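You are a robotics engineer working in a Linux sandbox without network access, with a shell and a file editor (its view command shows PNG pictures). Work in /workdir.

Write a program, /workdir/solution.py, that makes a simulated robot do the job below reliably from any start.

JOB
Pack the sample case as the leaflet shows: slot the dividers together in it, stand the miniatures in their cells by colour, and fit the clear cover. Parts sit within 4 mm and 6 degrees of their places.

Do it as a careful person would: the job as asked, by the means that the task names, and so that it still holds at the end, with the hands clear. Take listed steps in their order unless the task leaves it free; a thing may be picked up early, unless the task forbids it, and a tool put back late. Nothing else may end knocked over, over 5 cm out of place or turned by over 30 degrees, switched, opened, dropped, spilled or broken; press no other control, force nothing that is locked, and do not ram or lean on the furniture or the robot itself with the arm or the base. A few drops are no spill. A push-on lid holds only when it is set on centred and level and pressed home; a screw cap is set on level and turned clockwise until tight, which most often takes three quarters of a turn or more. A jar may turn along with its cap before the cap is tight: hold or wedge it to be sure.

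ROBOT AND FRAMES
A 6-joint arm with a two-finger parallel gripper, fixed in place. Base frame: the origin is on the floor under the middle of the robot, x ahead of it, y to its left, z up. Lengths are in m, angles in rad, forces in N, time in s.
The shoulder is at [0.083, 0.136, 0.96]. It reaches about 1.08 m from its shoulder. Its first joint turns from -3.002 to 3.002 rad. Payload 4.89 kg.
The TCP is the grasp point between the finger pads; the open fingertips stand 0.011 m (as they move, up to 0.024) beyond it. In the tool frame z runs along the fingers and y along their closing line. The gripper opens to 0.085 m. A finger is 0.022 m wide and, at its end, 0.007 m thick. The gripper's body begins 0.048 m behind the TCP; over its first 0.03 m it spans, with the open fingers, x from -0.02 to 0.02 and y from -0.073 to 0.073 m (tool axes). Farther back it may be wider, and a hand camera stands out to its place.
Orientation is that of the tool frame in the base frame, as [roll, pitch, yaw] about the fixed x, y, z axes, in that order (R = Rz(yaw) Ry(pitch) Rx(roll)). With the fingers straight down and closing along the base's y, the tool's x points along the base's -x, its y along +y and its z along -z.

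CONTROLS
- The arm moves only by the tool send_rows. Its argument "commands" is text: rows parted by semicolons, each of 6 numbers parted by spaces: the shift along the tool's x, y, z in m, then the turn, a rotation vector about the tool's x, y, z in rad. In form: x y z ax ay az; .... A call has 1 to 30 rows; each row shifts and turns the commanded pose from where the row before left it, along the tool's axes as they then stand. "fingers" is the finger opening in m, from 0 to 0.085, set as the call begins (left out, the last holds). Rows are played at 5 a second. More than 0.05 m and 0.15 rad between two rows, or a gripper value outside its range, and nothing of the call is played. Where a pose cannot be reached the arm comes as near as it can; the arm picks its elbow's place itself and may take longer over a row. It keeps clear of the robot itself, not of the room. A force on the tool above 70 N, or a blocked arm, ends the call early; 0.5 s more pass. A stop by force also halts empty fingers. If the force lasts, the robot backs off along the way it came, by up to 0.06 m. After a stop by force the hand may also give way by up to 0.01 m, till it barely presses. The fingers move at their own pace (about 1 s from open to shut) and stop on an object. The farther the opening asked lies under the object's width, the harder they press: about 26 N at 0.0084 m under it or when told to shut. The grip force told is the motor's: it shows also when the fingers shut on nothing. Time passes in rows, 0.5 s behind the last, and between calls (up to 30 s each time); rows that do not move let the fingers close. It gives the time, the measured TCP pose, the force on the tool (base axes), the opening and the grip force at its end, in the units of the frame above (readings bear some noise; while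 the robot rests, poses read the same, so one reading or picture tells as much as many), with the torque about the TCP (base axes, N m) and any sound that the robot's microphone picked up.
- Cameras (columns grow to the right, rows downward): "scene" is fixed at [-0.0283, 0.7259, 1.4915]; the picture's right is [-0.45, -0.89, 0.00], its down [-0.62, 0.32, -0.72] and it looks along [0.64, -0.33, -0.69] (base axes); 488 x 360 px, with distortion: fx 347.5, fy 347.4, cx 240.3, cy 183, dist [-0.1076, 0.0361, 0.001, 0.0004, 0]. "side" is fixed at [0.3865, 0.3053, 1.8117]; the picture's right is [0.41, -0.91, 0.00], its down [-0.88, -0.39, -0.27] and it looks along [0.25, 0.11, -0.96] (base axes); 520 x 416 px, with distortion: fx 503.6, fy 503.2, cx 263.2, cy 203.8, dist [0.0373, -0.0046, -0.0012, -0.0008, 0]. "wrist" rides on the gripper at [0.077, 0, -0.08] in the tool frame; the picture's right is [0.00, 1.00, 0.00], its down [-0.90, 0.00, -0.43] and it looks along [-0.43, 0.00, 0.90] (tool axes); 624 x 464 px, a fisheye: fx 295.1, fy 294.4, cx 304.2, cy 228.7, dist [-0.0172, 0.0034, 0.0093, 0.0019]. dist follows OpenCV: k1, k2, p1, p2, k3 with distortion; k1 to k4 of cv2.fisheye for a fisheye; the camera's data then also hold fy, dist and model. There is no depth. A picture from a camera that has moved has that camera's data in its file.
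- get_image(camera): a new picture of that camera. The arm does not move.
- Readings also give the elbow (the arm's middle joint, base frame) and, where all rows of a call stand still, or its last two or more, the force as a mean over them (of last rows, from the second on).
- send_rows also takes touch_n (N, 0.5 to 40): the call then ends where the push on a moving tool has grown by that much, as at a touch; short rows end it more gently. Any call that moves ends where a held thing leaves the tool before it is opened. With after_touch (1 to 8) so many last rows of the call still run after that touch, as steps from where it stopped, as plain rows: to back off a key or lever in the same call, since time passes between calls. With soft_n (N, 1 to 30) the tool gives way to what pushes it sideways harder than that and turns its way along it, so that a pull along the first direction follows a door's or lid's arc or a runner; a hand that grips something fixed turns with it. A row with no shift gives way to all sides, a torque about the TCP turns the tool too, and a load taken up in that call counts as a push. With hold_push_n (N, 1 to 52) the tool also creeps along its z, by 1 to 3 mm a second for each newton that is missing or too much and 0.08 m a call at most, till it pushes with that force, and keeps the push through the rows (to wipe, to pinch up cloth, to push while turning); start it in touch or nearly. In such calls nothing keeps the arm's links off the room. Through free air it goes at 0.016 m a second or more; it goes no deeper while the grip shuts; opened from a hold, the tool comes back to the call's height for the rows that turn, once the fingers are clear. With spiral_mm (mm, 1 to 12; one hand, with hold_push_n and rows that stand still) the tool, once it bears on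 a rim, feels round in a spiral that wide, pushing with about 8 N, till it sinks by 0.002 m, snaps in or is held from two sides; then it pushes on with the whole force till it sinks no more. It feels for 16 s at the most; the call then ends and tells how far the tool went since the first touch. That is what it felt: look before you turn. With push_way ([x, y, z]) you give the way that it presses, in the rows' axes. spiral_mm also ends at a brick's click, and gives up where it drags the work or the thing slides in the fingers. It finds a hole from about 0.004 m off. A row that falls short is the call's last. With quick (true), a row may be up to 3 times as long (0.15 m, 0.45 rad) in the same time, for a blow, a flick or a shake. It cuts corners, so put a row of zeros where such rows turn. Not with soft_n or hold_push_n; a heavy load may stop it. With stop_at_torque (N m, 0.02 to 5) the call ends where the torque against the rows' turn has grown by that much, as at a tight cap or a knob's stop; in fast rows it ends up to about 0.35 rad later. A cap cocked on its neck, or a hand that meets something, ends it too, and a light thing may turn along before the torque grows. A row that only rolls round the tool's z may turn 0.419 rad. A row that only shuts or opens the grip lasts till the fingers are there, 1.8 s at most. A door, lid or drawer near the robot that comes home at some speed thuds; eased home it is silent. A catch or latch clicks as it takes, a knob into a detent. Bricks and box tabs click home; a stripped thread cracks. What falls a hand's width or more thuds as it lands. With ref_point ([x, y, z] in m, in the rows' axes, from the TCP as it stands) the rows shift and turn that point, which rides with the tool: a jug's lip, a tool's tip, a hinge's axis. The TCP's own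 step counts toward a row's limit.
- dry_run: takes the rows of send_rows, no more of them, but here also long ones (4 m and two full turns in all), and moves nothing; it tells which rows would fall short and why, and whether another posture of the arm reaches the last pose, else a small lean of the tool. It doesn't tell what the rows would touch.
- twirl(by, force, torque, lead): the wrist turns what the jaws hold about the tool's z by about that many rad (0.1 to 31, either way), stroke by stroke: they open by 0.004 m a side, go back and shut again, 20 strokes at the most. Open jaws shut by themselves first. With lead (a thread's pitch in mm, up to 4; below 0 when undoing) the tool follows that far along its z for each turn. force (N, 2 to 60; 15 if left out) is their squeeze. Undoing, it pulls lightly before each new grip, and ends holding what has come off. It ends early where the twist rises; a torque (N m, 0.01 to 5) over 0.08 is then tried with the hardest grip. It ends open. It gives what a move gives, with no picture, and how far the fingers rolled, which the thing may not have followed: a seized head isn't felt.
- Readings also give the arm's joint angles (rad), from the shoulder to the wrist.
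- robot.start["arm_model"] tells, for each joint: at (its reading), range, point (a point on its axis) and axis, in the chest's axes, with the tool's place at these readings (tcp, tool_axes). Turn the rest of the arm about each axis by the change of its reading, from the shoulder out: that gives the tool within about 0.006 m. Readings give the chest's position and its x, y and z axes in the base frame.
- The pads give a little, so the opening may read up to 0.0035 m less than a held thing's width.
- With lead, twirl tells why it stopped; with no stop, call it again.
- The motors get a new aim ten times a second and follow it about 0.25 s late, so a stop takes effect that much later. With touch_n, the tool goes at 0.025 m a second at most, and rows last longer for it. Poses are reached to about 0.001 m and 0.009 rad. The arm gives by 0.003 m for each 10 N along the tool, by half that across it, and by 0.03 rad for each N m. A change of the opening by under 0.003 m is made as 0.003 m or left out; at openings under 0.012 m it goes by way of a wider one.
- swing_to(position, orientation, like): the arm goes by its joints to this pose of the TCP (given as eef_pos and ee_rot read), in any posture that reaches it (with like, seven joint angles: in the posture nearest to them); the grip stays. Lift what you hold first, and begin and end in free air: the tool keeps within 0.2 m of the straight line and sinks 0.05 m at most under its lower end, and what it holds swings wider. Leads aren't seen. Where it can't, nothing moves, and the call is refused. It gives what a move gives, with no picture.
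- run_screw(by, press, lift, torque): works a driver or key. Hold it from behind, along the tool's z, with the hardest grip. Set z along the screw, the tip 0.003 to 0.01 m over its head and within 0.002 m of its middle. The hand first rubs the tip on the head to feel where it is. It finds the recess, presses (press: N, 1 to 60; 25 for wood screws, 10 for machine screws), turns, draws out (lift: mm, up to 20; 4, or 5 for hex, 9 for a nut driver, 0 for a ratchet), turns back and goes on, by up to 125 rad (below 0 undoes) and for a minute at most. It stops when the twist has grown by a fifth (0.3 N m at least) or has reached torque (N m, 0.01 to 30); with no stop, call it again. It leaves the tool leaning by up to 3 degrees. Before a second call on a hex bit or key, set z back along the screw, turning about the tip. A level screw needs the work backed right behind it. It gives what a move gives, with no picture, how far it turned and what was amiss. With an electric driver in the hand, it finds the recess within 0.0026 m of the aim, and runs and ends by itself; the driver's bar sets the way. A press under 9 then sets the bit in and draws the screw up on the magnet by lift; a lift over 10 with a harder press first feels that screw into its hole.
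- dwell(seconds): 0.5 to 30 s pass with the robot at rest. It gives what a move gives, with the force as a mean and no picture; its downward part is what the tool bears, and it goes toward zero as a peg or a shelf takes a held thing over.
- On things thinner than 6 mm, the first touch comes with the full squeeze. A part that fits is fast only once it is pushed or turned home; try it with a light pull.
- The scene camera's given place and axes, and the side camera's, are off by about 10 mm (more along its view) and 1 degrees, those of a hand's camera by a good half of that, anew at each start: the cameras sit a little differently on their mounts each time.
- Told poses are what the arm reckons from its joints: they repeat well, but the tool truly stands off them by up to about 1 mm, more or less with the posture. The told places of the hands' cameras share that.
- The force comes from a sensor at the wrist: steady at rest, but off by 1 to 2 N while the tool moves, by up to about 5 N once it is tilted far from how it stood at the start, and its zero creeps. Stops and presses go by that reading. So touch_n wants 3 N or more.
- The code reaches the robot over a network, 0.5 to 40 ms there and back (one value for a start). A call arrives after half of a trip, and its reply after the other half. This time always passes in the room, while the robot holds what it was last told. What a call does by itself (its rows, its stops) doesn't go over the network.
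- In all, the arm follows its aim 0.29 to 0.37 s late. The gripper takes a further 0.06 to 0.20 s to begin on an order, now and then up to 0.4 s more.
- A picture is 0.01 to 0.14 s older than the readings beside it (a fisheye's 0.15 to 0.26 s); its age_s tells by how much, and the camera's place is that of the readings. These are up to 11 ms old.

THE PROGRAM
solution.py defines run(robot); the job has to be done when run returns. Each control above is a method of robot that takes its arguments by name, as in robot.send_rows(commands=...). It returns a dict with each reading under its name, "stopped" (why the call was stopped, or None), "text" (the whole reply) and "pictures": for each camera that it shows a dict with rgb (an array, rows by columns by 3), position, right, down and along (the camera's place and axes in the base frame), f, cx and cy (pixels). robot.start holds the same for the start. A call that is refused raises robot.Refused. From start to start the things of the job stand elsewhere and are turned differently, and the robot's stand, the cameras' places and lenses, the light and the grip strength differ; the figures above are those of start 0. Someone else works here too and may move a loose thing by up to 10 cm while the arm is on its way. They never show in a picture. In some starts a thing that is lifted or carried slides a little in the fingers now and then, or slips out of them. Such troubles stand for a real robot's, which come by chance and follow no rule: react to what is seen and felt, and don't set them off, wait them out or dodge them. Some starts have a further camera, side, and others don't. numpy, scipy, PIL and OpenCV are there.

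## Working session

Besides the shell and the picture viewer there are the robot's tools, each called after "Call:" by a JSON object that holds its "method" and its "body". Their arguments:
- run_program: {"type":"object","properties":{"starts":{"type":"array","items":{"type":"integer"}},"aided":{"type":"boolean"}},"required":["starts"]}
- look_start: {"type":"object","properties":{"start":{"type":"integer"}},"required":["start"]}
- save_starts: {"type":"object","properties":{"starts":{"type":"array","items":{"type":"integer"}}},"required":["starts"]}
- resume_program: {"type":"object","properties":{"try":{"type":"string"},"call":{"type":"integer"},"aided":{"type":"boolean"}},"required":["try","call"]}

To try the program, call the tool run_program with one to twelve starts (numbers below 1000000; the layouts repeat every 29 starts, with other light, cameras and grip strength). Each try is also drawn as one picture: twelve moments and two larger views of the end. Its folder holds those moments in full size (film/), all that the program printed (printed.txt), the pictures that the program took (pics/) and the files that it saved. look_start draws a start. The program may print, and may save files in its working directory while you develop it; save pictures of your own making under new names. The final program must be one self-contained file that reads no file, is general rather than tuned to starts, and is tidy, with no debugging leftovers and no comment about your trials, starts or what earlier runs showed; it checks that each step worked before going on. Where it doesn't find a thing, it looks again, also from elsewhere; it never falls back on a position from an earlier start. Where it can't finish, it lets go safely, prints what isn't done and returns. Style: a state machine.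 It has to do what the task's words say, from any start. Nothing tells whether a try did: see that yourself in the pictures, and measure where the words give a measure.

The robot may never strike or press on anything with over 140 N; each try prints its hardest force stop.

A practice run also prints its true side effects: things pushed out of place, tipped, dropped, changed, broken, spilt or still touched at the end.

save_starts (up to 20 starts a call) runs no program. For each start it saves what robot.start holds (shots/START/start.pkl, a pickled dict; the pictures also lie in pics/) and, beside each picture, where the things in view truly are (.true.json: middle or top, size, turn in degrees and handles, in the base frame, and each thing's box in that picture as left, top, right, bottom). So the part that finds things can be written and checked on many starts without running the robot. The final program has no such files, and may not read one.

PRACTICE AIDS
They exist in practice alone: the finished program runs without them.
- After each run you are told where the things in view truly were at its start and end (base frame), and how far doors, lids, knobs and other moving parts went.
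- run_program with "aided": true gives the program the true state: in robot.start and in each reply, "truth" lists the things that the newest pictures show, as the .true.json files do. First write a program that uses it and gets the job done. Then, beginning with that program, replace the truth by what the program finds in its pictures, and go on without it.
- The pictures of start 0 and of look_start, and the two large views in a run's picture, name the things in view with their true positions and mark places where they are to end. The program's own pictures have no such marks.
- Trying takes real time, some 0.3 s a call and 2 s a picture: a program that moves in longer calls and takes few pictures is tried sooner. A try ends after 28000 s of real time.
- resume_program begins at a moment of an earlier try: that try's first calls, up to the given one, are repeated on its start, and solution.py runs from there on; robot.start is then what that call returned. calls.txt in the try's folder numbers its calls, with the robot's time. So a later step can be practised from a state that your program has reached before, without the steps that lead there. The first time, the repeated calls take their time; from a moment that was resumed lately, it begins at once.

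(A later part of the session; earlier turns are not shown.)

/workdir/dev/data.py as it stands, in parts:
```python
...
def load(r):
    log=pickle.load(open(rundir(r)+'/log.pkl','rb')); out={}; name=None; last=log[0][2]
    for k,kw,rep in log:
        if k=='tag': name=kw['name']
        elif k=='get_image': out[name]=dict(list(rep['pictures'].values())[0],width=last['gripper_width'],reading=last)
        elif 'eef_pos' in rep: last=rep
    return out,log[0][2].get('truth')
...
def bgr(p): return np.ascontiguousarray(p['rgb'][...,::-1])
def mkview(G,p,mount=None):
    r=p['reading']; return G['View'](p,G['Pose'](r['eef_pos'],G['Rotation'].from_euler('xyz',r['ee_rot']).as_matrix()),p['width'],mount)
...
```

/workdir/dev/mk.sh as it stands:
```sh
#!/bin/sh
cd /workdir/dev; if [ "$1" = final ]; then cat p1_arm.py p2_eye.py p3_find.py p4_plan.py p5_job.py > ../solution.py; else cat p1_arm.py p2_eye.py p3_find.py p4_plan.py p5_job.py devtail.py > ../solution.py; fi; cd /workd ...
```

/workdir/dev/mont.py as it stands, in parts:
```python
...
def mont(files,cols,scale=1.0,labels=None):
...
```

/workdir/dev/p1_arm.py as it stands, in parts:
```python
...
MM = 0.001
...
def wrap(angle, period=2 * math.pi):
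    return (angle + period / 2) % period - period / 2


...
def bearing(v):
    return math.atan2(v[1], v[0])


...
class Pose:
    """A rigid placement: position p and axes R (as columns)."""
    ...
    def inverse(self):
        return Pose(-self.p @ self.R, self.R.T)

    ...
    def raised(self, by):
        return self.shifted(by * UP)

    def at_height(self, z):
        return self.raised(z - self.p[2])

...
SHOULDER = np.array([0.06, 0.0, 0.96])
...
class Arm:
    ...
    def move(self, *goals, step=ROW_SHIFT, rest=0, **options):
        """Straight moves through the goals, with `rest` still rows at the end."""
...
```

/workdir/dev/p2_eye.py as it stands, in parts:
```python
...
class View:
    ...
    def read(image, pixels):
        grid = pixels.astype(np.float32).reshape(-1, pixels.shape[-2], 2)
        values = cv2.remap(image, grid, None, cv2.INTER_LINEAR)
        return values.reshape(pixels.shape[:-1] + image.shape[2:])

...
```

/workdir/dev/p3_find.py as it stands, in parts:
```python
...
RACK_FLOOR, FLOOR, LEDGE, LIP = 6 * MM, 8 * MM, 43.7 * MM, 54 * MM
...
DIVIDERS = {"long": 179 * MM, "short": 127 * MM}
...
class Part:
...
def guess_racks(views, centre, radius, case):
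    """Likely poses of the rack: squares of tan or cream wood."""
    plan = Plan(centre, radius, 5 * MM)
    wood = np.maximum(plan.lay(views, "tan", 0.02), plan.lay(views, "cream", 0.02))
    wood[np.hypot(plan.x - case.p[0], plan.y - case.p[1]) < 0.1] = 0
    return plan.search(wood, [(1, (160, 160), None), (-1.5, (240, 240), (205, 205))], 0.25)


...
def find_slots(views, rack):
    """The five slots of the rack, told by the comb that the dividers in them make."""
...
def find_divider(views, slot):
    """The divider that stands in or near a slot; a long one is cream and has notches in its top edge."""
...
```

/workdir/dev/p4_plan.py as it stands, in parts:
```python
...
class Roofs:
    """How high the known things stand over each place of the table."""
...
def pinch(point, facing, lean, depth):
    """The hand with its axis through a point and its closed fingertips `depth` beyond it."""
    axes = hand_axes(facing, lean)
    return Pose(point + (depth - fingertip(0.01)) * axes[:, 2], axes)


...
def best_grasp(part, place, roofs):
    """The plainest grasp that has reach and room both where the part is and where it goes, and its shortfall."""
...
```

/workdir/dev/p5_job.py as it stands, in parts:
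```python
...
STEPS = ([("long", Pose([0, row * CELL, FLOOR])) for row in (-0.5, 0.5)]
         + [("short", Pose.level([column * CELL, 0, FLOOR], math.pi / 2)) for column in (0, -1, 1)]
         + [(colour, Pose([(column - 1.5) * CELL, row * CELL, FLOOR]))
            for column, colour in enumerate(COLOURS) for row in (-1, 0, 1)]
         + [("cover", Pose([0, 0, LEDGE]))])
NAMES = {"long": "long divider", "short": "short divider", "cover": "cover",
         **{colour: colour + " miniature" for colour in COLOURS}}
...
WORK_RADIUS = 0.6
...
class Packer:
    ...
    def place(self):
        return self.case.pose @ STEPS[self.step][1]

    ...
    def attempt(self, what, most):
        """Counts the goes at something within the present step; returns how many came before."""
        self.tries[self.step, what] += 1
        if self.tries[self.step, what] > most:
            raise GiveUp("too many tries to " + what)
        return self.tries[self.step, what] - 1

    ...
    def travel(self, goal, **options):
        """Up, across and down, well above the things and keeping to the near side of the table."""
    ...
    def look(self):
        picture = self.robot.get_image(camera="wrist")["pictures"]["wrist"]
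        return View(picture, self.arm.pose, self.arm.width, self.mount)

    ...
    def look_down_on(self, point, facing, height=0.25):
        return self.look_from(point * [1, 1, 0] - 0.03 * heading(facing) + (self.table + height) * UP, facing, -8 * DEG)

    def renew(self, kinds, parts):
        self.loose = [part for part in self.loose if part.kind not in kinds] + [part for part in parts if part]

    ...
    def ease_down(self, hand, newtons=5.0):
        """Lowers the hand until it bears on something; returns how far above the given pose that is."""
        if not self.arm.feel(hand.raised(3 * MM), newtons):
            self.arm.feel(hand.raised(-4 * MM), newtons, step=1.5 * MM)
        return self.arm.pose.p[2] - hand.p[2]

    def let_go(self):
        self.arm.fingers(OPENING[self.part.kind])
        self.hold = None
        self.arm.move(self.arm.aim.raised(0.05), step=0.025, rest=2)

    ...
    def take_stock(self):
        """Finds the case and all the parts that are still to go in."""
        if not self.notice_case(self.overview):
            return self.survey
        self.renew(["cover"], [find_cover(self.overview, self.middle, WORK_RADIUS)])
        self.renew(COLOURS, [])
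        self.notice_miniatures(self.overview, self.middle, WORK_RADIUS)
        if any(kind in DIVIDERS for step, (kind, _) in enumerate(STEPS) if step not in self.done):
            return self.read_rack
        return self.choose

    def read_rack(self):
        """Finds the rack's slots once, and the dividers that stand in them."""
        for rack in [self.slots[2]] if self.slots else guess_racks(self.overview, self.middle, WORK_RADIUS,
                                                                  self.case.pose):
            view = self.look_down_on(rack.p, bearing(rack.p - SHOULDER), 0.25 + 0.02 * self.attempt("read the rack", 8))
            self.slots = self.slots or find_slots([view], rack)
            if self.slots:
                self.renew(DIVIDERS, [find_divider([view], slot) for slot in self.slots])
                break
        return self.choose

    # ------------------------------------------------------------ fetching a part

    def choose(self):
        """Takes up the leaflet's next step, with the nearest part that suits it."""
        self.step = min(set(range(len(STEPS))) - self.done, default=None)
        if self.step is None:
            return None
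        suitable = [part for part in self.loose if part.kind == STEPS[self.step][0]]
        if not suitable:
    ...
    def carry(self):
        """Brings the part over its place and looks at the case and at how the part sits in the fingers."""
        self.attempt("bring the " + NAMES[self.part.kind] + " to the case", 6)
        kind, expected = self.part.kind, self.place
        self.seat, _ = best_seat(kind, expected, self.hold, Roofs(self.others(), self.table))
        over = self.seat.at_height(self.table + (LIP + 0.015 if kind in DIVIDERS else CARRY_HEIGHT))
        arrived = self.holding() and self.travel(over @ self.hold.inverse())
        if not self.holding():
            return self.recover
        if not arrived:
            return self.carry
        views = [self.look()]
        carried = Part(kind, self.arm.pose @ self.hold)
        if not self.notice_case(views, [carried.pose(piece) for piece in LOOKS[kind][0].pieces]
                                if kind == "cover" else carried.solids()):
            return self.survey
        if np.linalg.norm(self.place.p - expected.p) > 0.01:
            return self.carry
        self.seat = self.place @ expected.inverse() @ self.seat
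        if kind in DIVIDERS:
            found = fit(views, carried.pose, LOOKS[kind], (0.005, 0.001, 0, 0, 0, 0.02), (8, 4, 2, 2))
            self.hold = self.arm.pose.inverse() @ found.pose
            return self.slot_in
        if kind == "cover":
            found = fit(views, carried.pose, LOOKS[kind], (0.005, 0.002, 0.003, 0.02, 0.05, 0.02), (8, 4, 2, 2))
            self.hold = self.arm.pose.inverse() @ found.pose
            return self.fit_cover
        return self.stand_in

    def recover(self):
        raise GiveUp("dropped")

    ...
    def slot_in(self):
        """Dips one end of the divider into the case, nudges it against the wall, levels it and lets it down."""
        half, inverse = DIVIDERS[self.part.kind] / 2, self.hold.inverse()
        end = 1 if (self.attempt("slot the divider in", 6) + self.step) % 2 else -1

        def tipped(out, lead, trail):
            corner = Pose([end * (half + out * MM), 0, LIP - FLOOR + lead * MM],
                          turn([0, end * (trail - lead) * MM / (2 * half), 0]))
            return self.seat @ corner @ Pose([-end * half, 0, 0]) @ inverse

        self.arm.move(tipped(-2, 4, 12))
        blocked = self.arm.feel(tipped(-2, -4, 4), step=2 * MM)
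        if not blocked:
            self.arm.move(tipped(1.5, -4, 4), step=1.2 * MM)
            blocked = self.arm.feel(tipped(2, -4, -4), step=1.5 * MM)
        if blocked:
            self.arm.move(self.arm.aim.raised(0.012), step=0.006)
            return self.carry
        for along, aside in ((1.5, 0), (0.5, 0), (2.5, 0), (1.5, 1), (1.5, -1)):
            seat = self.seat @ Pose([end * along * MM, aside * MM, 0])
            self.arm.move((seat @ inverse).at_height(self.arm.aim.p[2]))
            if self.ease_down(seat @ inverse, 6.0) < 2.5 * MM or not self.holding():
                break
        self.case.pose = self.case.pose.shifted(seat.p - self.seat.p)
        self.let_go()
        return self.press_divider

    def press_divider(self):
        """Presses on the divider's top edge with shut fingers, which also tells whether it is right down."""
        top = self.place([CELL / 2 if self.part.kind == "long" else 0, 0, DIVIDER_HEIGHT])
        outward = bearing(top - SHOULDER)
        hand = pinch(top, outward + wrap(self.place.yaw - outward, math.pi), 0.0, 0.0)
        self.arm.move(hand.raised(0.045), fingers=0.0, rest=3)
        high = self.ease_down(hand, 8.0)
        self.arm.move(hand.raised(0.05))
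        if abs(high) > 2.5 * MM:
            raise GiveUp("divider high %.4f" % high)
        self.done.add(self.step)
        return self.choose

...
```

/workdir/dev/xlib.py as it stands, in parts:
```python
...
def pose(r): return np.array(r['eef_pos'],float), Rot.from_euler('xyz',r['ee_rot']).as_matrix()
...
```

```bash
cd /workdir; ls runs; grep -n "STATE\|PIC\|fit \|ease" runs/008_start22/notes.txt | sed -n 1,200p | awk 'NR>48 && NR<110' | cut -c1-170; cat dev/mont.py
```

```text
002_start1
004_start0
005_start0
006_start10
006_start15
006_start18
006_start19
006_start2
006_start24
006_start6
006_start7
007_start12
007_start22
008_start15
008_start22
103:    ease_down -> 0.2 mm
106:STATE press_divider 1 long
110:    ease_down -> -0.3 mm
112:STATE choose 1 long
113:STATE approach 2 short
115:  PIC 14
116:    fit short 0.95 95 [-0.1  0.   0.   0.   0.  -0.2] sp [0.33 0.07]
117:STATE take 2 short
122:STATE carry 2 short
124:  PIC 15
125:    fit case 0.91 185 [-0.8  1.2  0.   0.   0.  -1. ] sp [0.14 0.09]
126:    fit short 0.94 34 [-0.1  0.2 -0.   0.   0.  -1.5] sp [0.17 0.35]
127:STATE slot_in 2 short
134:    ease_down -> 18.6 mm
138:    ease_down -> -0.1 mm
141:STATE press_divider 2 short
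145:    ease_down -> -0.6 mm
147:STATE choose 2 short
148:STATE approach 3 short
150:  PIC 16
151:    fit short 0.96 95 [ 0.2  0.2  0.   0.   0.  -1.5] sp [0.45 0.08]
152:STATE take 3 short
157:STATE carry 3 short
159:  PIC 17
160:    fit case 0.91 177 [0.2 2.4 0.  0.  0.  1.7] sp [0.1  0.09]
161:    fit short 0.97 33 [-0.2  0.2  0.   0.  -0.  -2.3] sp [0.17 0.39]
162:STATE slot_in 3 short
170:    ease_down -> 0.0 mm
173:STATE press_divider 3 short
177:    ease_down -> -0.6 mm
179:STATE choose 3 short
180:STATE approach 4 short
182:  PIC 18
183:    fit short 0.81 102 [-0.7  0.   0.   0.   0.  -1.7] sp [0.45 0.07]
184:STATE take 4 short
189:STATE carry 4 short
191:  PIC 19
192:    fit case 0.93 179 [-0.3  1.7  0.   0.   0.  -2.4] sp [0.11 0.09]
193:    fit short 0.86 35 [-0.   0.   0.   0.  -0.   0.9] sp [5.   0.37]
194:STATE slot_in 4 short
198:STATE carry 4 short
200:  PIC 20
201:    fit case 0.92 180 [ 0.6 -0.5  0.   0.   0.   0.4] sp [0.1 0.1]
202:    fit short 0.89 35 [ 0.  -0.   0.   0.  -0.   0.4] sp [5.   0.36]
203:STATE slot_in 4 short
209:STATE carry 4 short
211:  PIC 21
212:    fit case 0.92 178 [-0.4  0.1  0.   0.   0.   2. ] sp [0.1 0.1]
213:    fit short 0.89 35 [ 0.   0.1  0.  -0.   0.  -2.5] sp [5.   0.39]
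214:STATE slot_in 4 short
218:STATE carry 4 short
220:  PIC 22
221:    fit case 0.93 180 [ 0.2 -0.3  0.   0.   0.  -1.8] sp [0.1  0.09]
222:    fit short 0.89 35 [ 0.  -0.   0.  -0.  -0.   0.4] sp [5.   0.36]
223:STATE slot_in 4 short
229:STATE carry 4 short
231:  PIC 23
232:    fit case 0.92 179 [-0.1  0.1  0.   0.   0.   0.8] sp [0.1 0.1]
233:    fit short 0.89 35 [ 0.  -0.  -0.  -0.   0.   0.6] sp [5.   0.39]
234:STATE slot_in 4 short
238:STATE carry 4 short
import sys,cv2,numpy as np
def mont(files,cols,scale=1.0,labels=None):
    ims=[cv2.imread(f) if isinstance(f,str) else f for f in files]
    ims=[np.zeros((10,10,3),np.uint8) if i is None else i for i in ims]
    ims=[cv2.resize(i,None,fx=scale,fy=scale,interpolation=cv2.INTER_CUBIC if scale>1 else cv2.INTER_AREA) for i in ims]
    h=max(i.shape[0] for i in ims); w=max(i.shape[1] for i in ims)
    rows=(len(ims)+cols-1)//cols
    out=np.zeros((rows*h,cols*w,3),np.uint8)
    for k,i in enumerate(ims):
        if labels: cv2.putText(i,str(labels[k]),(5,18),0,0.6,(0,255,255),2)
        out[k//cols*h:k//cols*h+i.shape[0],k%cols*w:k%cols*w+i.shape[1]]=i
    return out
if __name__=='__main__':
    cv2.imwrite(sys.argv[1],mont(sys.argv[4:],int(sys.argv[2]),float(sys.argv[3]),[f.split('/')[-3][-10:]+' '+f.split('/')[-1][:3] if f.count('/')>1 else f for f in sys.argv[4:]]))
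```

```bash
cd /workdir/dev; sed -n 180,197p ../runs/008_start22/notes.txt | cut -c1-200; python3 -c "
from data import *
P,t=load('008_start22')
cv2.imwrite('../tmp/a.png',mont([bgr(P[k]) for k in ('16','17','18','19')],2,1.0,['16','17','18','19']))"
```

```text
STATE approach 4 short
  #117 t180 11 {'fingers': 0.016} [777.2 281.2 839.6] F [-0.03  0.09 -0.06] w16.1 
  PIC 18
    fit short 0.81 102 [-0.7  0.   0.   0.   0.  -1.7] sp [0.45 0.07]
STATE take 4 short
  #119 t181 1  [773.6 284.6 825.5] F [-0.2 -0.1  0.6] w16.1 
  #120 t184 8 {'touch_n': 5.0} [774.1 285.  790.8] F [-0.1  0.3  0.5] w16.1 
  #121 t185 1 {'fingers': 0.0} [774.4 285.2 790.6] F [0.61 0.73 0.81] w2.8 
  #122 t186 3  [774.2 285.5 810.2] F [-0.3  0.2 -0.7] w2.8 
STATE carry 4 short
  #123 t190 14  [547.1 359.8 853.3] F [0.1  0.16 0.01] w2.8 
  PIC 19
    fit case 0.93 179 [-0.3  1.7  0.   0.   0.  -2.4] sp [0.11 0.09]
    fit short 0.86 35 [-0.   0.   0.   0.  -0.   0.9] sp [5.   0.37]
STATE slot_in 4 short
  #125 t190 1  [548.4 358.1 845.7] F [-0.2  0.1  0.4] w2.8 
  #126 t192 4 {'touch_n': 5.0} [548.3 357.8 842.4] F [0.1 0.2 0.5] w2.8 stopped in row 4: the force on the tool changed by as much as was aske
  #127 t193 3  [548.4 357.9 854.2] F [ 0.4  1.1 -0.3] w2.8 Traceback (most recent call last):
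  File "<string>", line 3, in <module>
    P,t=load('008_start22')
        ~~~~^^^^^^^^^^^^^^^
  File "/workdir/dev/data.py", line 9, in load
    elif 'eef_pos' in rep: last=rep
         ^^^^^^^^^^^^^^^^
TypeError: argument of type 'NoneType' is not iterable
```

View /workdir/tmp/a.png

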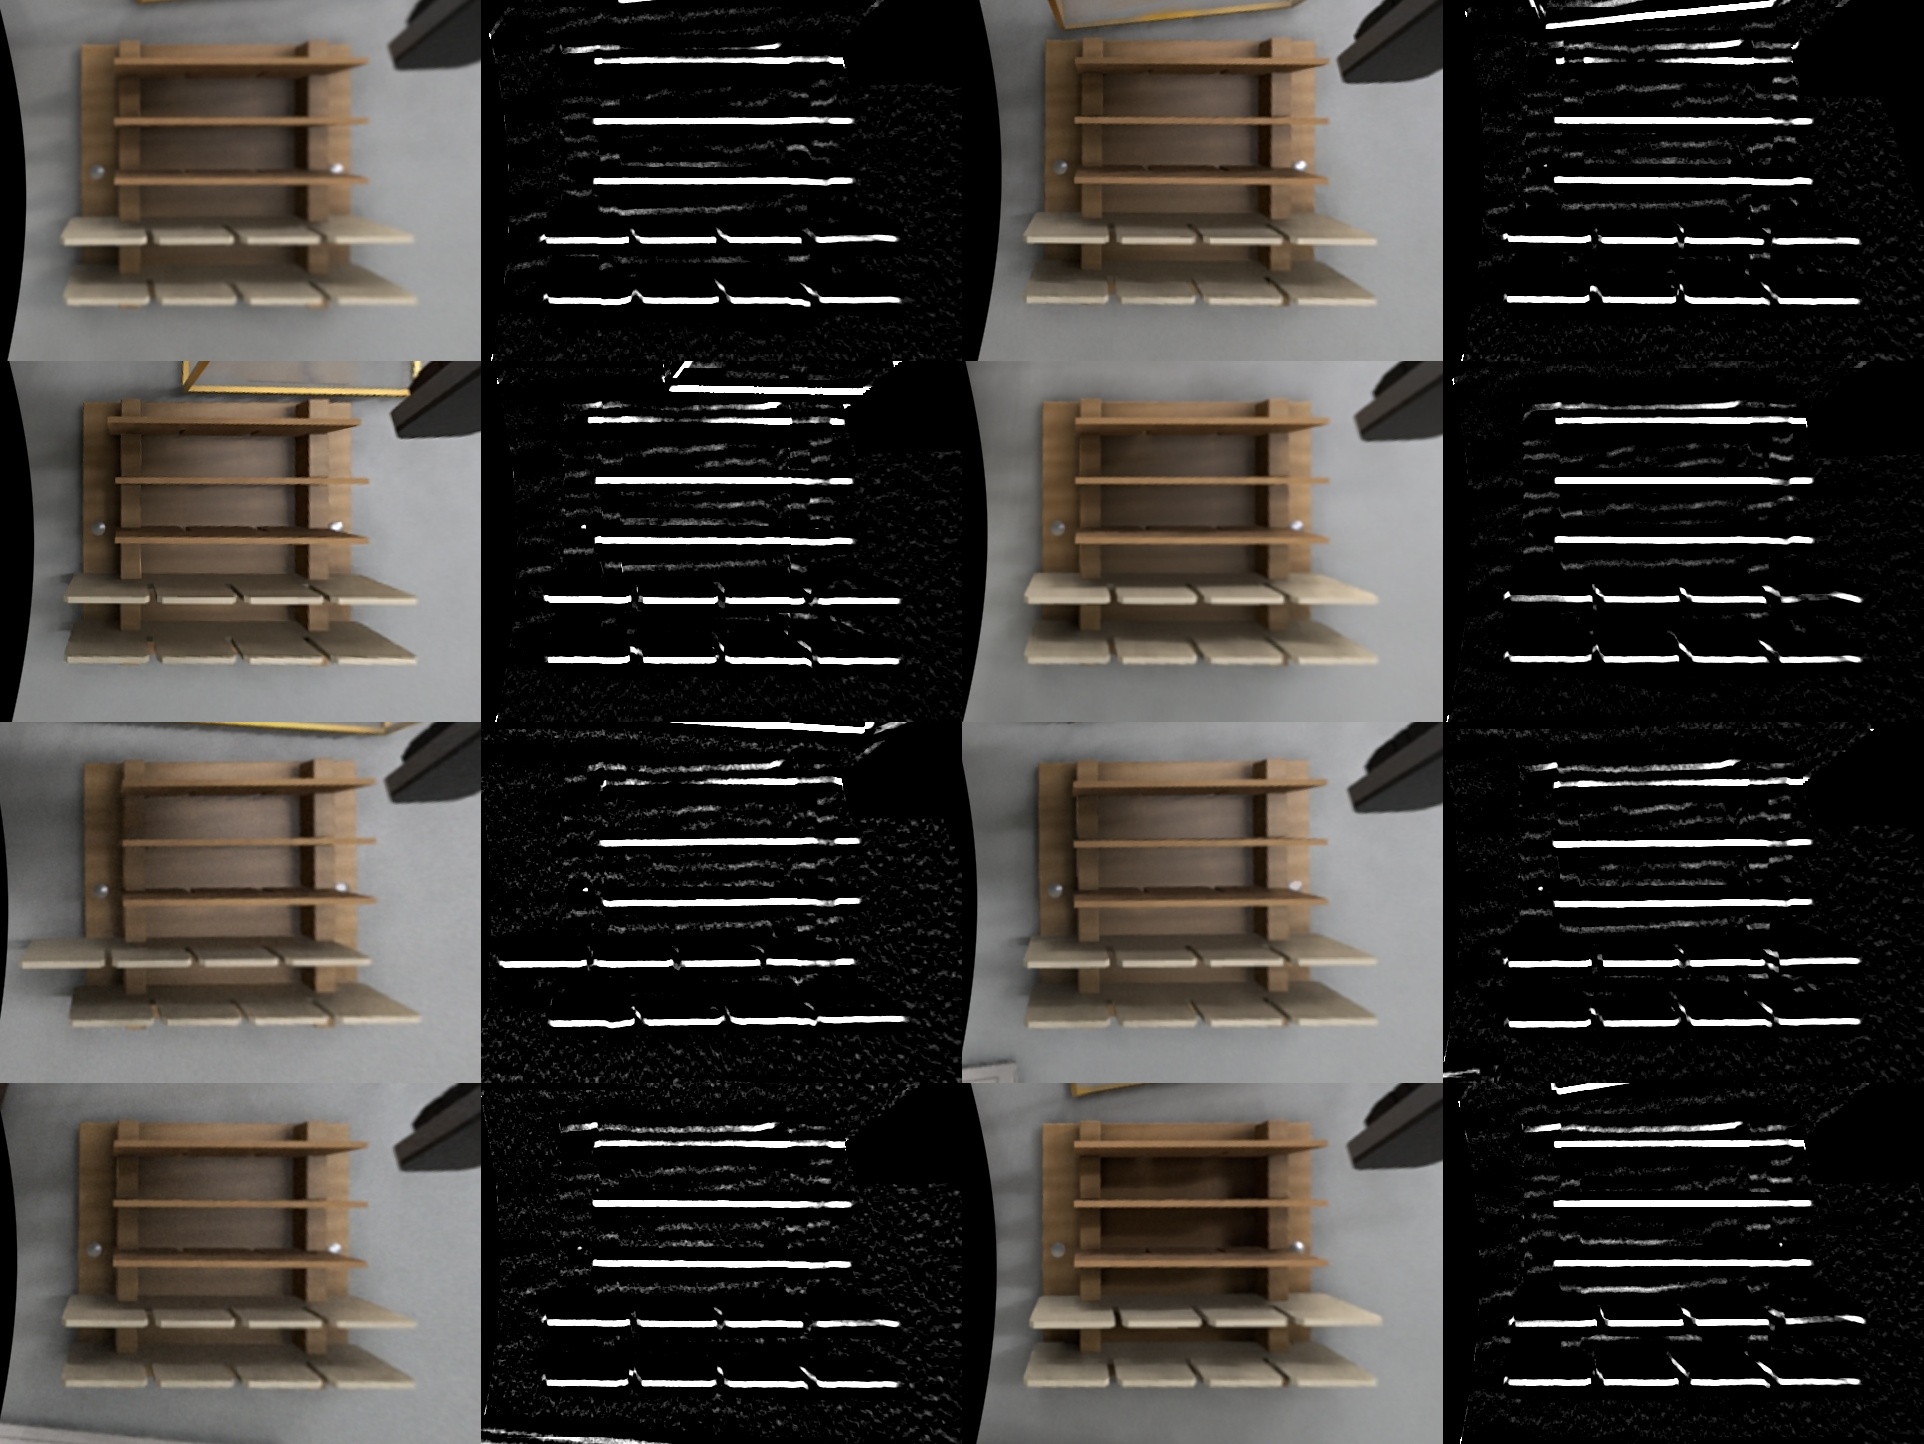

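```bash
cd /workdir/dev; python3 - <<'E'
s=open('data.py').read()
s=s.replace("""out={}; name=None; last=log[0][2]""","""out={}; name=None; last=log[0][2]; st=None""")
s=s.replace("""        elif k=='get_image': out[name]=dict(list(rep['pictures'].values())[0],width=last['gripper_width'],reading=last)""","""        elif k=='state': st=kw
        elif k=='get_image': out[name]=dict(list(rep['pictures'].values())[0],width=last['gripper_width'],reading=last,state=st,truth=rep.get('truth'))""")
s+='''
def solution():
    G={}; exec(''.join(open('/workdir/dev/'+f).read() for f in ('p1_arm.py','p2_eye.py','p3_find.py','p4_plan.py','p5_job.py')),G); return G
def sview(G,p):
    m=p['state']['mount']; return mkview(G,p,m and G['Pose'](*m))
def show(run,keys,cols=2,scale=1.0,crop=None):
    P,_=load(run); ims=[bgr(P[str(k)]) for k in keys]
    if crop: ims=[np.ascontiguousarray(i[crop[1]:crop[3],crop[0]:crop[2]]) for i in ims]
    cv2.imwrite('/workdir/tmp/a.png',mont(ims,cols,scale,list(keys)))
'''
open('data.py','w').write(s)
E
python3 -c "
from data import *
show('008_start22',[16,17,18,19])"
```

```text
(no output)
```

View /workdir/tmp/a.png

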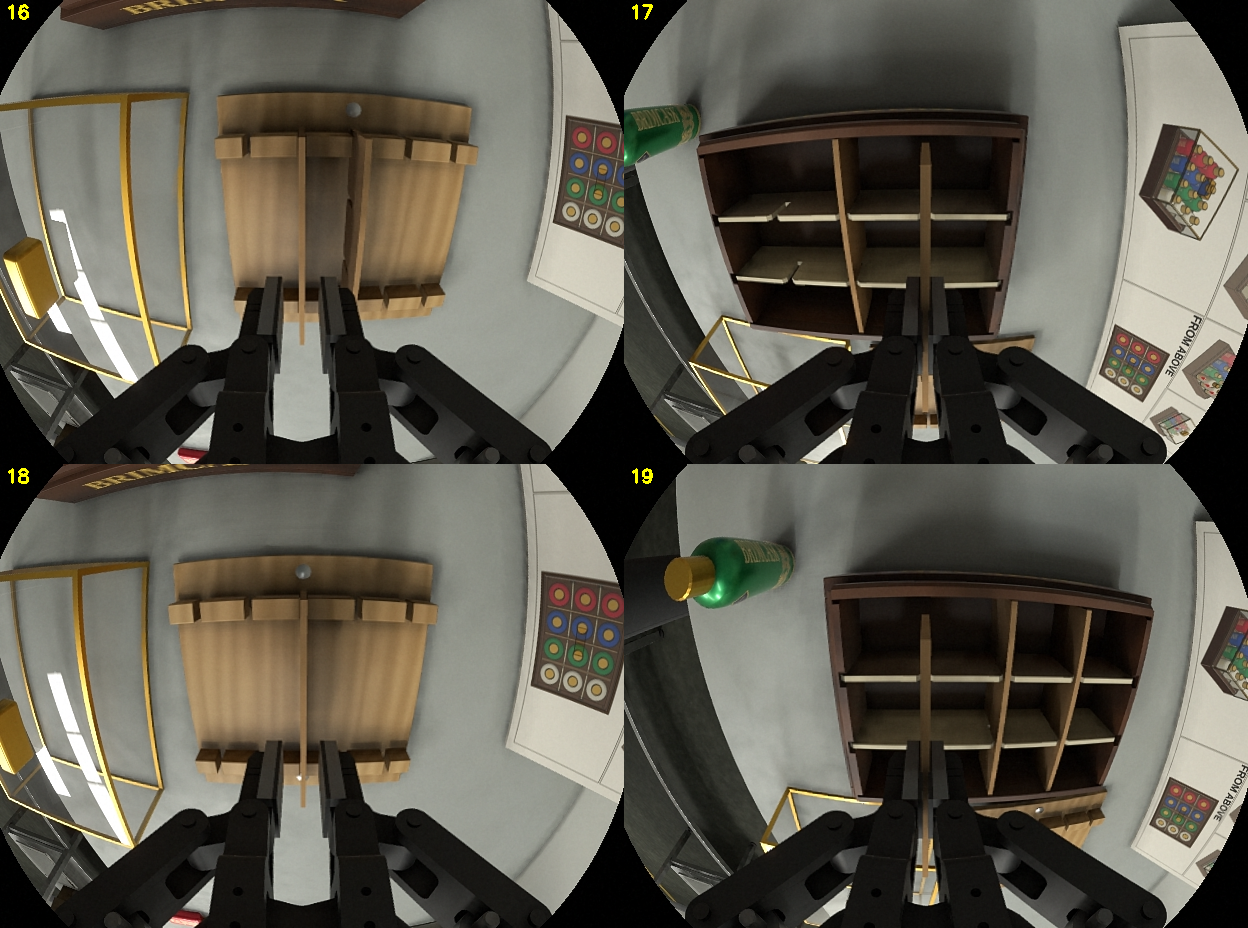

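```bash
cd /workdir/dev; python3 -c "
from data import *
G=solution()
P,t=load('008_start22')
print(P['19']['truth'][1] if P['19']['truth'] else None)
for k in range(10,22):
    p=P[str(k)]; v=sview(G,p); tr=p['truth']
    if not tr: continue
    ds=[o for o in tr if 'divider' in o['name']]
    def pos(o): return np.array(o.get('middle',o.get('position')))
    o=min(ds,key=lambda o:np.linalg.norm(pos(o)-v.hand.p))
    print(k,p['state']['name'],o['name'],v.hand.inverse()(pos(o))*1e3,{a:b for a,b in o.items() if a not in ('name','middle','box','size')})
" | cut -c1-300
```

```text
{'name': 'long divider', 'centre': [0.565, 0.406, 0.77], 'size': [0.179, 0.003, 0.044], 'yaw': 42.0, 'tilt': 0, 'foot_top_z': [0.748, 0.792]}Traceback (most recent call last):
  File "<string>", line 11, in <module>
    o=min(ds,key=lambda o:np.linalg.norm(pos(o)-v.hand.p))
  File "<string>", line 11, in <lambda>
    o=min(ds,key=lambda o:np.linalg.norm(pos(o)-v.hand.p))
                                         ~~~~~~^~~~~~~~~
TypeError: unsupported operand type(s) for -: 'NoneType' and 'float'
```

```bash
cd /workdir/dev; python3 -c "
from data import *
G=solution()
P,t=load('008_start22')
for k in range(10,22):
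    p=P[str(k)]; v=sview(G,p); tr=p['truth']
    if not tr: continue
    ds=[o for o in tr if 'divider' in o['name']]
    def pos(o): return np.array(o['centre'])
    o=min(ds,key=lambda o:np.linalg.norm(pos(o)-v.hand.p))
    print(k,p['state']['name'],o['name'],v.hand.inverse()(pos(o))*1e3,o['tilt'],o['foot_top_z'])
" | cut -c1-300
```

```text
10 approach long divider [ 0.78  0.66 72.3 ] 0 [0.746, 0.79]
11 carry long divider [-0.58  0.25 22.9 ] 0 [0.809, 0.854]
12 approach long divider [ 2.19  0.23 71.8 ] 0 [0.746, 0.79]
13 carry long divider [-0.25  0.07 22.3 ] 0 [0.809, 0.853]
14 approach short divider [-0.14  0.03 72.3 ] 0 [0.746, 0.79]
15 carry short divider [-0.1 -0.1 21.7] 0 [0.809, 0.853]
16 approach short divider [ 0.15  1.09 71.4 ] 0 [0.746, 0.79]
17 carry short divider [-0.72  0.45 21.5 ] 0 [0.809, 0.853]
18 approach short divider [ 0.85  1.95 71.6 ] 0 [0.746, 0.79]
19 carry short divider [-4.02  0.24 22.3 ] 0 [0.809, 0.853]
20 carry short divider [-3.5   0.38 22.88] 0 [0.809, 0.853]
21 carry short divider [-4.49  0.51 22.79] 0 [0.808, 0.853]
```

```bash
cd /workdir/dev; grep -n "STATE\|PIC\|fit " ../runs/008_start15/notes.txt | sed -n 12,36p | cut -c1-150; python3 -c "
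from data import *
show('008_start15',[9,10,11,16])"
```

```text
20:STATE take_stock None None
21:    fit case 0.65 288 [ 0.9  0.4  0.   0.   0.  -0. ] sp [0.25 0.19]
22:    fit case 0.71 235 [-0.8  1.1  0.   0.   0.  13.5] sp [0.25 0.19]
23:    fit cover 0.73 610 [  0.3  -1.4   0.    0.    0.  -15.1] sp [0.15 0.13]
25:STATE read_rack None None
27:  PIC 9
28:    fit long 0.98 46 [ 0.4 -1.5  0.   0.   0.   2.8] sp [1.02 0.3 ]
29:    fit short 0.99 80 [ 0.3 -1.1  0.   0.   0.  -5. ] sp [0.71 0.19]
30:    fit short 1.00 84 [0.2 0.6 0.  0.  0.  6.8] sp [0.57 0.14]
31:    fit short 0.70 87 [ 0.2 -1.4  0.   0.   0.  -7.2] sp [0.55 0.13]
32:STATE choose None None
33:STATE approach 0 long
35:  PIC 10
36:    fit long 0.95 96 [ 0.5  0.4  0.   0.   0.  17.6] sp [0.46 0.14]
37:STATE take 0 long
42:STATE carry 0 long
44:  PIC 11
45:    fit case 1.00 149 [-1.1  0.7  0.   0.   0.   2.6] sp [0.09 0.11]
46:    fit long 0.94 86 [ 0.   0.5  0.  -0.  -0.   1.1] sp [0.24 0.18]
47:STATE slot_in 0 long
58:STATE press_divider 0 long
64:STATE choose 0 long
65:STATE survey 1 long
67:  PIC 12
69:  PIC 13
```

View /workdir/tmp/a.png

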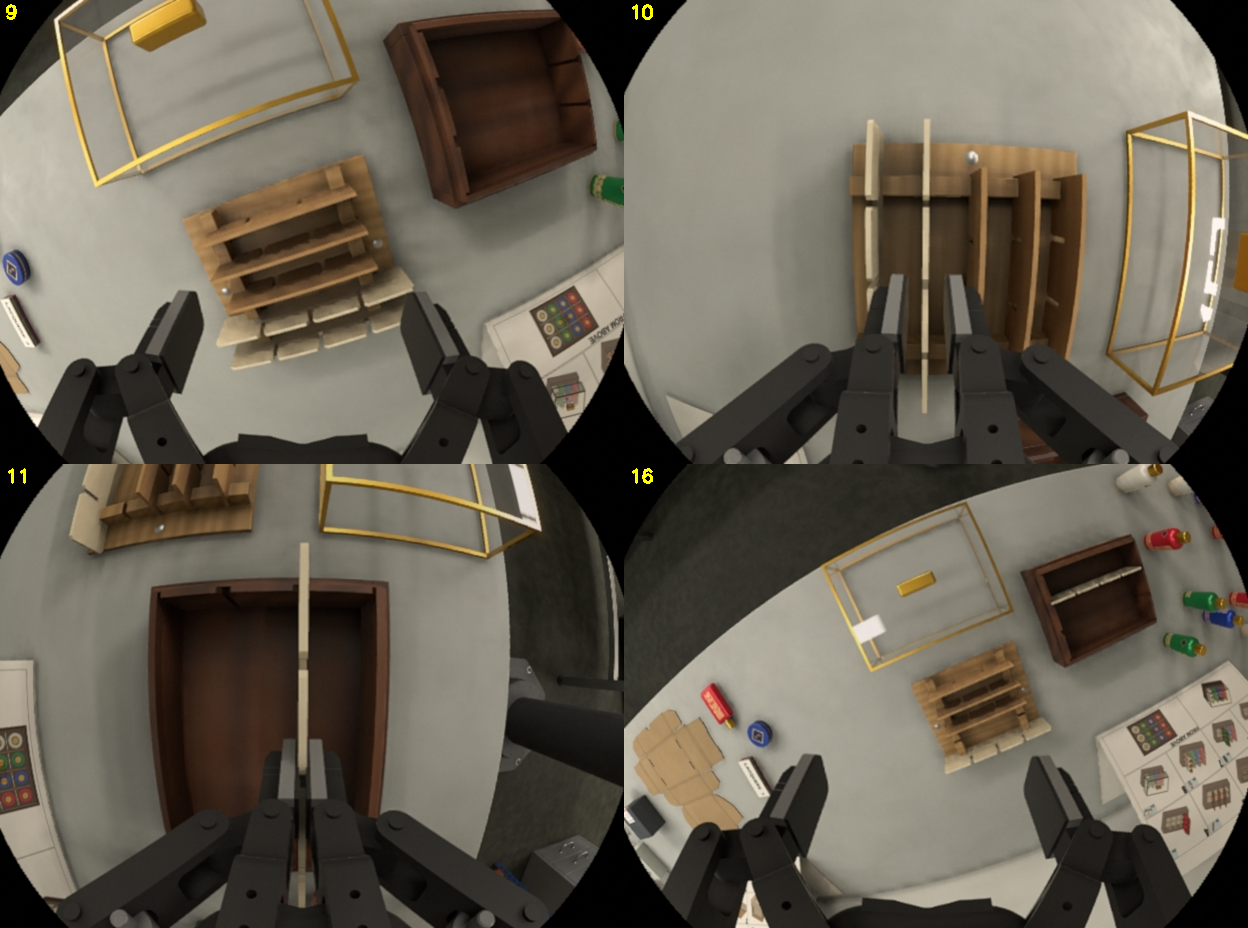

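```bash
cd /workdir/dev; python3 - <<'E'
s=open('p5_job.py').read()
a=s.index("        if any(kind in DIVIDERS for step, (kind, _) in enumerate(STEPS) if step not in self.done):")
b=s.index("    # ------------------------------------------------------------ fetching a part")
s=s[:a]+'''        if any(kind in DIVIDERS for step, (kind, _) in enumerate(STEPS) if step not in self.done):
            return self.read_rack if self.slots else self.find_rack
        return self.choose

    def find_rack(self):
        """Finds the rack's slots."""
        for rack in guess_racks(self.overview, self.middle, WORK_RADIUS, self.case.pose):
            self.slots = find_slots([self.look_down_on(rack.p, bearing(rack.p - SHOULDER))], rack)
            if self.slots:
                return self.read_rack
        return self.survey

    def read_rack(self):
        """Looks along the rack's slots for the dividers that stand in them."""
        slot = self.slots[(2, 1, 3, 0, 4)[self.attempt("read the rack", 5)]]
        grasp, _ = best_grasp(Part("short", slot), self.case.pose.raised(FLOOR), Roofs([], self.table))
        self.travel(grasp.hand.raised(0.09), fingers=0.085)
        views = [self.look()]
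        self.renew(DIVIDERS, [find_divider(views, slot) for slot in self.slots])
        return self.choose

'''+s[b:]
s=s.replace("(0.005, 0.001, 0, 0, 0, 0.02), (8, 4, 2, 2))","(0.005, 0.001, 0, 0, 0, 0.02), (16, 8, 4, 2, 2))")
s=s.replace("self.ease_down(seat @ inverse, 6.0) < 2.5 * MM","self.ease_down(seat @ inverse, 6.0) < 4 * MM")
s=s.replace("""        outward = bearing(top - SHOULDER)
        hand = pinch(top, outward + wrap(self.place.yaw - outward, math.pi), 0.0, 0.0)
""","""        facing = bearing(-self.arm.aim.R[:, 0])
        hand = pinch(top, facing + wrap(self.place.yaw - facing, math.pi), 0.0, 0.0)
""")
s=s.replace('''        end = 1 if (self.attempt("slot the divider in", 6) + self.step) % 2 else -1
''','''        turn_number = self.attempt("slot the divider in", 9)
        if turn_number % 3 == 2:
            return self.put_back
        end = 1 if (turn_number + self.step) % 2 else -1
''')
s=s.replace('''"bring the " + NAMES[self.part.kind] + " to the case", 6)''','''"bring the " + NAMES[self.part.kind] + " to the case", 14)''')
s=s.replace('''    def recover(self):
''','''    def put_back(self):
        """Sets the part down where it was taken from, to be gripped afresh."""
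        inverse = self.hold.inverse()
        self.travel(self.part.pose.raised(0.03) @ inverse)
        for aside in (0, 1, -1, 2, -2):
            hand = self.part.pose @ Pose([0, aside * MM, 0]) @ inverse
            self.arm.move(hand.at_height(self.arm.aim.p[2]))
            if self.ease_down(hand) < 6 * MM:
                break
        self.let_go()
        self.loose.append(self.part)
        return self.choose

    def recover(self):
''')
open('p5_job.py','w').write(s)
E
./mk.sh
```

```text
1249 ../solution.py
```

Call:
{"method": "run_program", "body": {"starts": [22,15,2,6], "aided": true}}

```text
start 22: the program ran to its end; ended at 331 s after 213 calls; force stops 0; side effects: none; picture: runs/009_start22/film.png
truly, at the start (base frame, m): sample case middle [0.577, 0.393, 0.767], turned -137.0 degrees; long divider middle [0.795, 0.309, 0.768], turned -45.0 degrees; long divider middle [0.82, 0.325, 0.768], turned -45.0 degrees; short divider middle [0.735, 0.24, 0.768], turned -45.0 degrees; short divider middle [0.757, 0.262, 0.768], turned -45.0 degrees; short divider middle [0.778, 0.283, 0.768], turned -45.0 degrees; red miniature middle [0.34, 0.639, 0.789], turned -49.0 degrees; red miniature middle [0.187, 0.681, 0.789], turned -131.0 degrees; red miniature middle [0.429, 0.525, 0.789], turned -48.0 degrees; blue miniature middle [0.217, 0.598, 0.789], turned 14.0 degrees; blue miniature middle [0.317, 0.438, 0.789], turned -21.0 degrees; blue miniature middle [0.364, 0.574, 0.789], turned 150.0 degrees; green miniature middle [0.381, 0.71, 0.789], turned -130.0 degrees; green miniature middle [0.496, 0.632, 0.789], turned -150.0 degrees; green miniature middle [0.412, 0.355, 0.789], turned 160.0 degrees; white miniature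 middle [0.421, 0.832, 0.789], turned -164.0 degrees
truly, at the end (base frame, m): sample case middle [0.575, 0.393, 0.767], turned -139.0 degrees; long divider middle [0.561, 0.41, 0.77], turned 41.0 degrees; long divider middle [0.589, 0.377, 0.77], turned 41.0 degrees; short divider middle [0.575, 0.393, 0.77], turned -49.0 degrees; short divider middle [0.608, 0.422, 0.77], turned -49.0 degrees; short divider middle [0.542, 0.365, 0.77], turned -49.0 degrees; red miniature middle [0.626, 0.437, 0.797], turned -93.0 degrees; red miniature middle [0.655, 0.405, 0.797], turned 172.0 degrees; red miniature middle [0.597, 0.471, 0.797], turned -77.0 degrees; blue miniature middle [0.217, 0.598, 0.789], turned 14.0 degrees; blue miniature middle [0.317, 0.438, 0.789], turned -21.0 degrees; blue miniature middle [0.365, 0.574, 0.789], turned 144.0 degrees; green miniature middle [0.381, 0.71, 0.789], turned -130.0 degrees; green miniature middle [0.496, 0.632, 0.789], turned -150.0 degrees; green miniature middle [0.412, 0.355, 0.789], turned 160.0 degrees; white miniature middle [0.421, 0.832, 0.789], turned -164.0 degrees
Cannot finish: dropped
Not in place: blue miniature, blue miniature, blue miniature, green miniature, green miniature, green miniature, white miniature, white miniature, white miniature, cover
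calls 213 pics 37 real 202 repeats {'approach4': 5, 'take4': 2, 'carry4': 4, 'slot_in4': 4, 'choose4': 5}

start 15: the program ran to its end; ended at 446 s after 282 calls; force stops 0; side effects: short divider is still touched; picture: runs/009_start15/film.png
truly, at the start (base frame, m): sample case middle [0.648, 0.486, 0.767], turned -44.0 degrees; long divider middle [0.905, 0.41, 0.768], turned -45.0 degrees; long divider middle [0.926, 0.431, 0.768], turned -45.0 degrees; short divider middle [0.841, 0.346, 0.768], turned -45.0 degrees; short divider middle [0.863, 0.368, 0.768], turned -45.0 degrees; short divider middle [0.884, 0.389, 0.768], turned -45.0 degrees; red miniature middle [0.447, 0.859, 0.789], turned 71.0 degrees; red miniature middle [0.352, 0.738, 0.789], turned 44.0 degrees; red miniature middle [0.493, 0.568, 0.789], turned 93.0 degrees; blue miniature middle [0.22, 0.723, 0.789], turned -120.0 degrees; blue miniature middle [0.316, 0.662, 0.789], turned 180.0 degrees; blue miniature middle [0.53, 0.781, 0.789], turned -31.0 degrees; green miniature middle [0.264, 0.793, 0.789], turned -147.0 degrees; green miniature middle [0.632, 0.691, 0.789], turned 95.0 degrees; green miniature middle [0.535, 0.705, 0.789], turned -130.0 degrees; white miniature middle [0.479, 0.952, 0.789], turned 132.0 degrees
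truly, at the end (base frame, m): sample case middle [0.648, 0.488, 0.767], turned -44.0 degrees; long divider middle [0.633, 0.472, 0.77], turned -44.0 degrees; long divider middle [0.664, 0.504, 0.77], turned -44.0 degrees; short divider middle [0.648, 0.488, 0.77], turned 46.0 degrees; short divider middle [0.617, 0.519, 0.77], turned 46.0 degrees; short divider middle [0.34, 0.35, 1.055], turned 51.0 degrees; red miniature middle [0.447, 0.859, 0.789], turned 71.0 degrees; red miniature middle [0.352, 0.738, 0.789], turned 44.0 degrees; red miniature middle [0.493, 0.568, 0.789], turned 93.0 degrees; blue miniature middle [0.22, 0.723, 0.789], turned -120.0 degrees; blue miniature middle [0.316, 0.662, 0.789], turned 180.0 degrees; blue miniature middle [0.53, 0.781, 0.789], turned -31.0 degrees; green miniature middle [0.264, 0.793, 0.789], turned -147.0 degrees; green miniature middle [0.632, 0.691, 0.789], turned 95.0 degrees; green miniature middle [0.535, 0.705, 0.789], turned -130.0 degrees; white miniature middle [0.479, 0.952, 0.789], turned 132.0 degrees
Cannot finish: too many tries to slot the divider in
Not in place: short divider, red miniature, red miniature, red miniature, blue miniature, blue miniature, blue miniature, green miniature, green miniature, green miniature, white miniature, white miniature, white miniature, cover
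calls 282 pics 44 real 284 repeats {'approach2': 2, 'take2': 2, 'carry2': 4, 'slot_in2': 4, 'choose2': 2, 'approach3': 3, 'take3': 3, 'carry3': 7, 'slot_in3': 7, 'put_back3': 2, 'choose3': 3, 'approach4': 4, 'take4': 4, 'carry4': 10, 'slot_in4': 10, 'put_back4': 3, 'choose4': 3}

start 2: the program ran to its end; ended at 219 s after 134 calls; force stops 0; side effects: none; picture: runs/009_start2/film.png
truly, at the start (base frame, m): sample case middle [0.611, 0.4, 0.767], turned -69.0 degrees; long divider middle [0.868, 0.305, 0.768], turned -45.0 degrees; long divider middle [0.891, 0.326, 0.768], turned -45.0 degrees; short divider middle [0.806, 0.241, 0.768], turned -45.0 degrees; short divider middle [0.827, 0.262, 0.768], turned -45.0 degrees; short divider middle [0.848, 0.283, 0.768], turned -45.0 degrees; red miniature middle [0.394, 0.634, 0.789], turned -21.0 degrees; red miniature middle [0.279, 0.593, 0.789], turned 111.0 degrees; red miniature middle [0.491, 0.54, 0.789], turned -93.0 degrees; blue miniature middle [0.238, 0.648, 0.789], turned -97.0 degrees; blue miniature middle [0.326, 0.446, 0.789], turned -9.0 degrees; blue miniature middle [0.521, 0.73, 0.789], turned -153.0 degrees; green miniature middle [0.363, 0.706, 0.789], turned 154.0 degrees; green miniature middle [0.544, 0.597, 0.789], turned -50.0 degrees; green miniature middle [0.448, 0.478, 0.789], turned -15.0 degrees; white miniature middle [0.438, 0.825, 0.789], turned 29.0 degrees
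truly, at the end (base frame, m): sample case middle [0.613, 0.4, 0.767], turned -69.0 degrees; long divider middle [0.591, 0.393, 0.77], turned 111.0 degrees; long divider middle [0.633, 0.408, 0.77], turned 111.0 degrees; short divider middle [0.613, 0.4, 0.77], turned 20.0 degrees; short divider middle [0.597, 0.441, 0.77], turned 20.0 degrees; short divider middle [0.624, 0.358, 0.8], turned 20.0 degrees; red miniature middle [0.394, 0.634, 0.789], turned -21.0 degrees; red miniature middle [0.279, 0.593, 0.789], turned 111.0 degrees; red miniature middle [0.491, 0.54, 0.789], turned -93.0 degrees; blue miniature middle [0.238, 0.648, 0.789], turned -97.0 degrees; blue miniature middle [0.326, 0.446, 0.789], turned -9.0 degrees; blue miniature middle [0.521, 0.73, 0.789], turned -153.0 degrees; green miniature middle [0.363, 0.706, 0.789], turned 154.0 degrees; green miniature middle [0.544, 0.597, 0.789], turned -50.0 degrees; green miniature middle [0.448, 0.478, 0.789], turned -15.0 degrees; white miniature middle [0.438, 0.825, 0.789], turned 29.0 degrees
Cannot finish: divider high 0.0317
Not in place: short divider, red miniature, red miniature, red miniature, blue miniature, blue miniature, blue miniature, green miniature, green miniature, green miniature, white miniature, white miniature, white miniature, cover
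calls 134 pics 20 real 135 repeats {}

start 6: the program ran to its end; ended at 73 s after 42 calls; force stops 0; side effects: none; picture: runs/009_start6/film.png
truly, at the start (base frame, m): sample case middle [0.673, 0.43, 0.767], turned 128.0 degrees; long divider middle [0.87, 0.304, 0.768], turned -45.0 degrees; long divider middle [0.891, 0.325, 0.768], turned -45.0 degrees; short divider middle [0.806, 0.24, 0.768], turned -45.0 degrees; short divider middle [0.827, 0.262, 0.768], turned -45.0 degrees; short divider middle [0.849, 0.283, 0.768], turned -45.0 degrees; red miniature middle [0.385, 0.638, 0.789], turned 55.0 degrees; red miniature middle [0.274, 0.661, 0.789], turned -14.0 degrees; red miniature middle [0.494, 0.553, 0.789], turned -57.0 degrees; blue miniature middle [0.235, 0.55, 0.789], turned -52.0 degrees; blue miniature middle [0.289, 0.494, 0.789], turned 129.0 degrees; blue miniature middle [0.571, 0.756, 0.789], turned 60.0 degrees; green miniature middle [0.31, 0.756, 0.789], turned 137.0 degrees; green miniature middle [0.607, 0.575, 0.789], turned -125.0 degrees; green miniature middle [0.386, 0.462, 0.789], turned -95.0 degrees; white miniature middle [0.502, 0.714, 0.789], turned 61.0 degrees
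truly, at the end (base frame, m): sample case middle [0.669, 0.426, 0.767], turned 128.0 degrees; long divider middle [0.652, 0.412, 0.77], turned -52.0 degrees; long divider middle [0.891, 0.325, 0.768], turned -45.0 degrees; short divider middle [0.806, 0.24, 0.768], turned -45.0 degrees; short divider middle [0.827, 0.262, 0.768], turned -45.0 degrees; short divider middle [0.849, 0.283, 0.768], turned -45.0 degrees; red miniature middle [0.385, 0.638, 0.789], turned 55.0 degrees; red miniature middle [0.274, 0.661, 0.789], turned -14.0 degrees; red miniature middle [0.494, 0.553, 0.789], turned -57.0 degrees; blue miniature middle [0.235, 0.55, 0.789], turned -52.0 degrees; blue miniature middle [0.289, 0.494, 0.789], turned 129.0 degrees; blue miniature middle [0.571, 0.756, 0.789], turned 60.0 degrees; green miniature middle [0.31, 0.756, 0.789], turned 137.0 degrees; green miniature middle [0.607, 0.575, 0.789], turned -125.0 degrees; green miniature middle [0.386, 0.462, 0.789], turned -95.0 degrees; white miniature middle [0.502, 0.714, 0.789], turned 61.0 degrees
Cannot finish: divider high -0.0028
Not in place: long divider, long divider, short divider, short divider, short divider, red miniature, red miniature, red miniature, blue miniature, blue miniature, blue miniature, green miniature, green miniature, green miniature, white miniature, white miniature, white miniature, cover
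calls 42 pics 12 real 50 repeats {}
```

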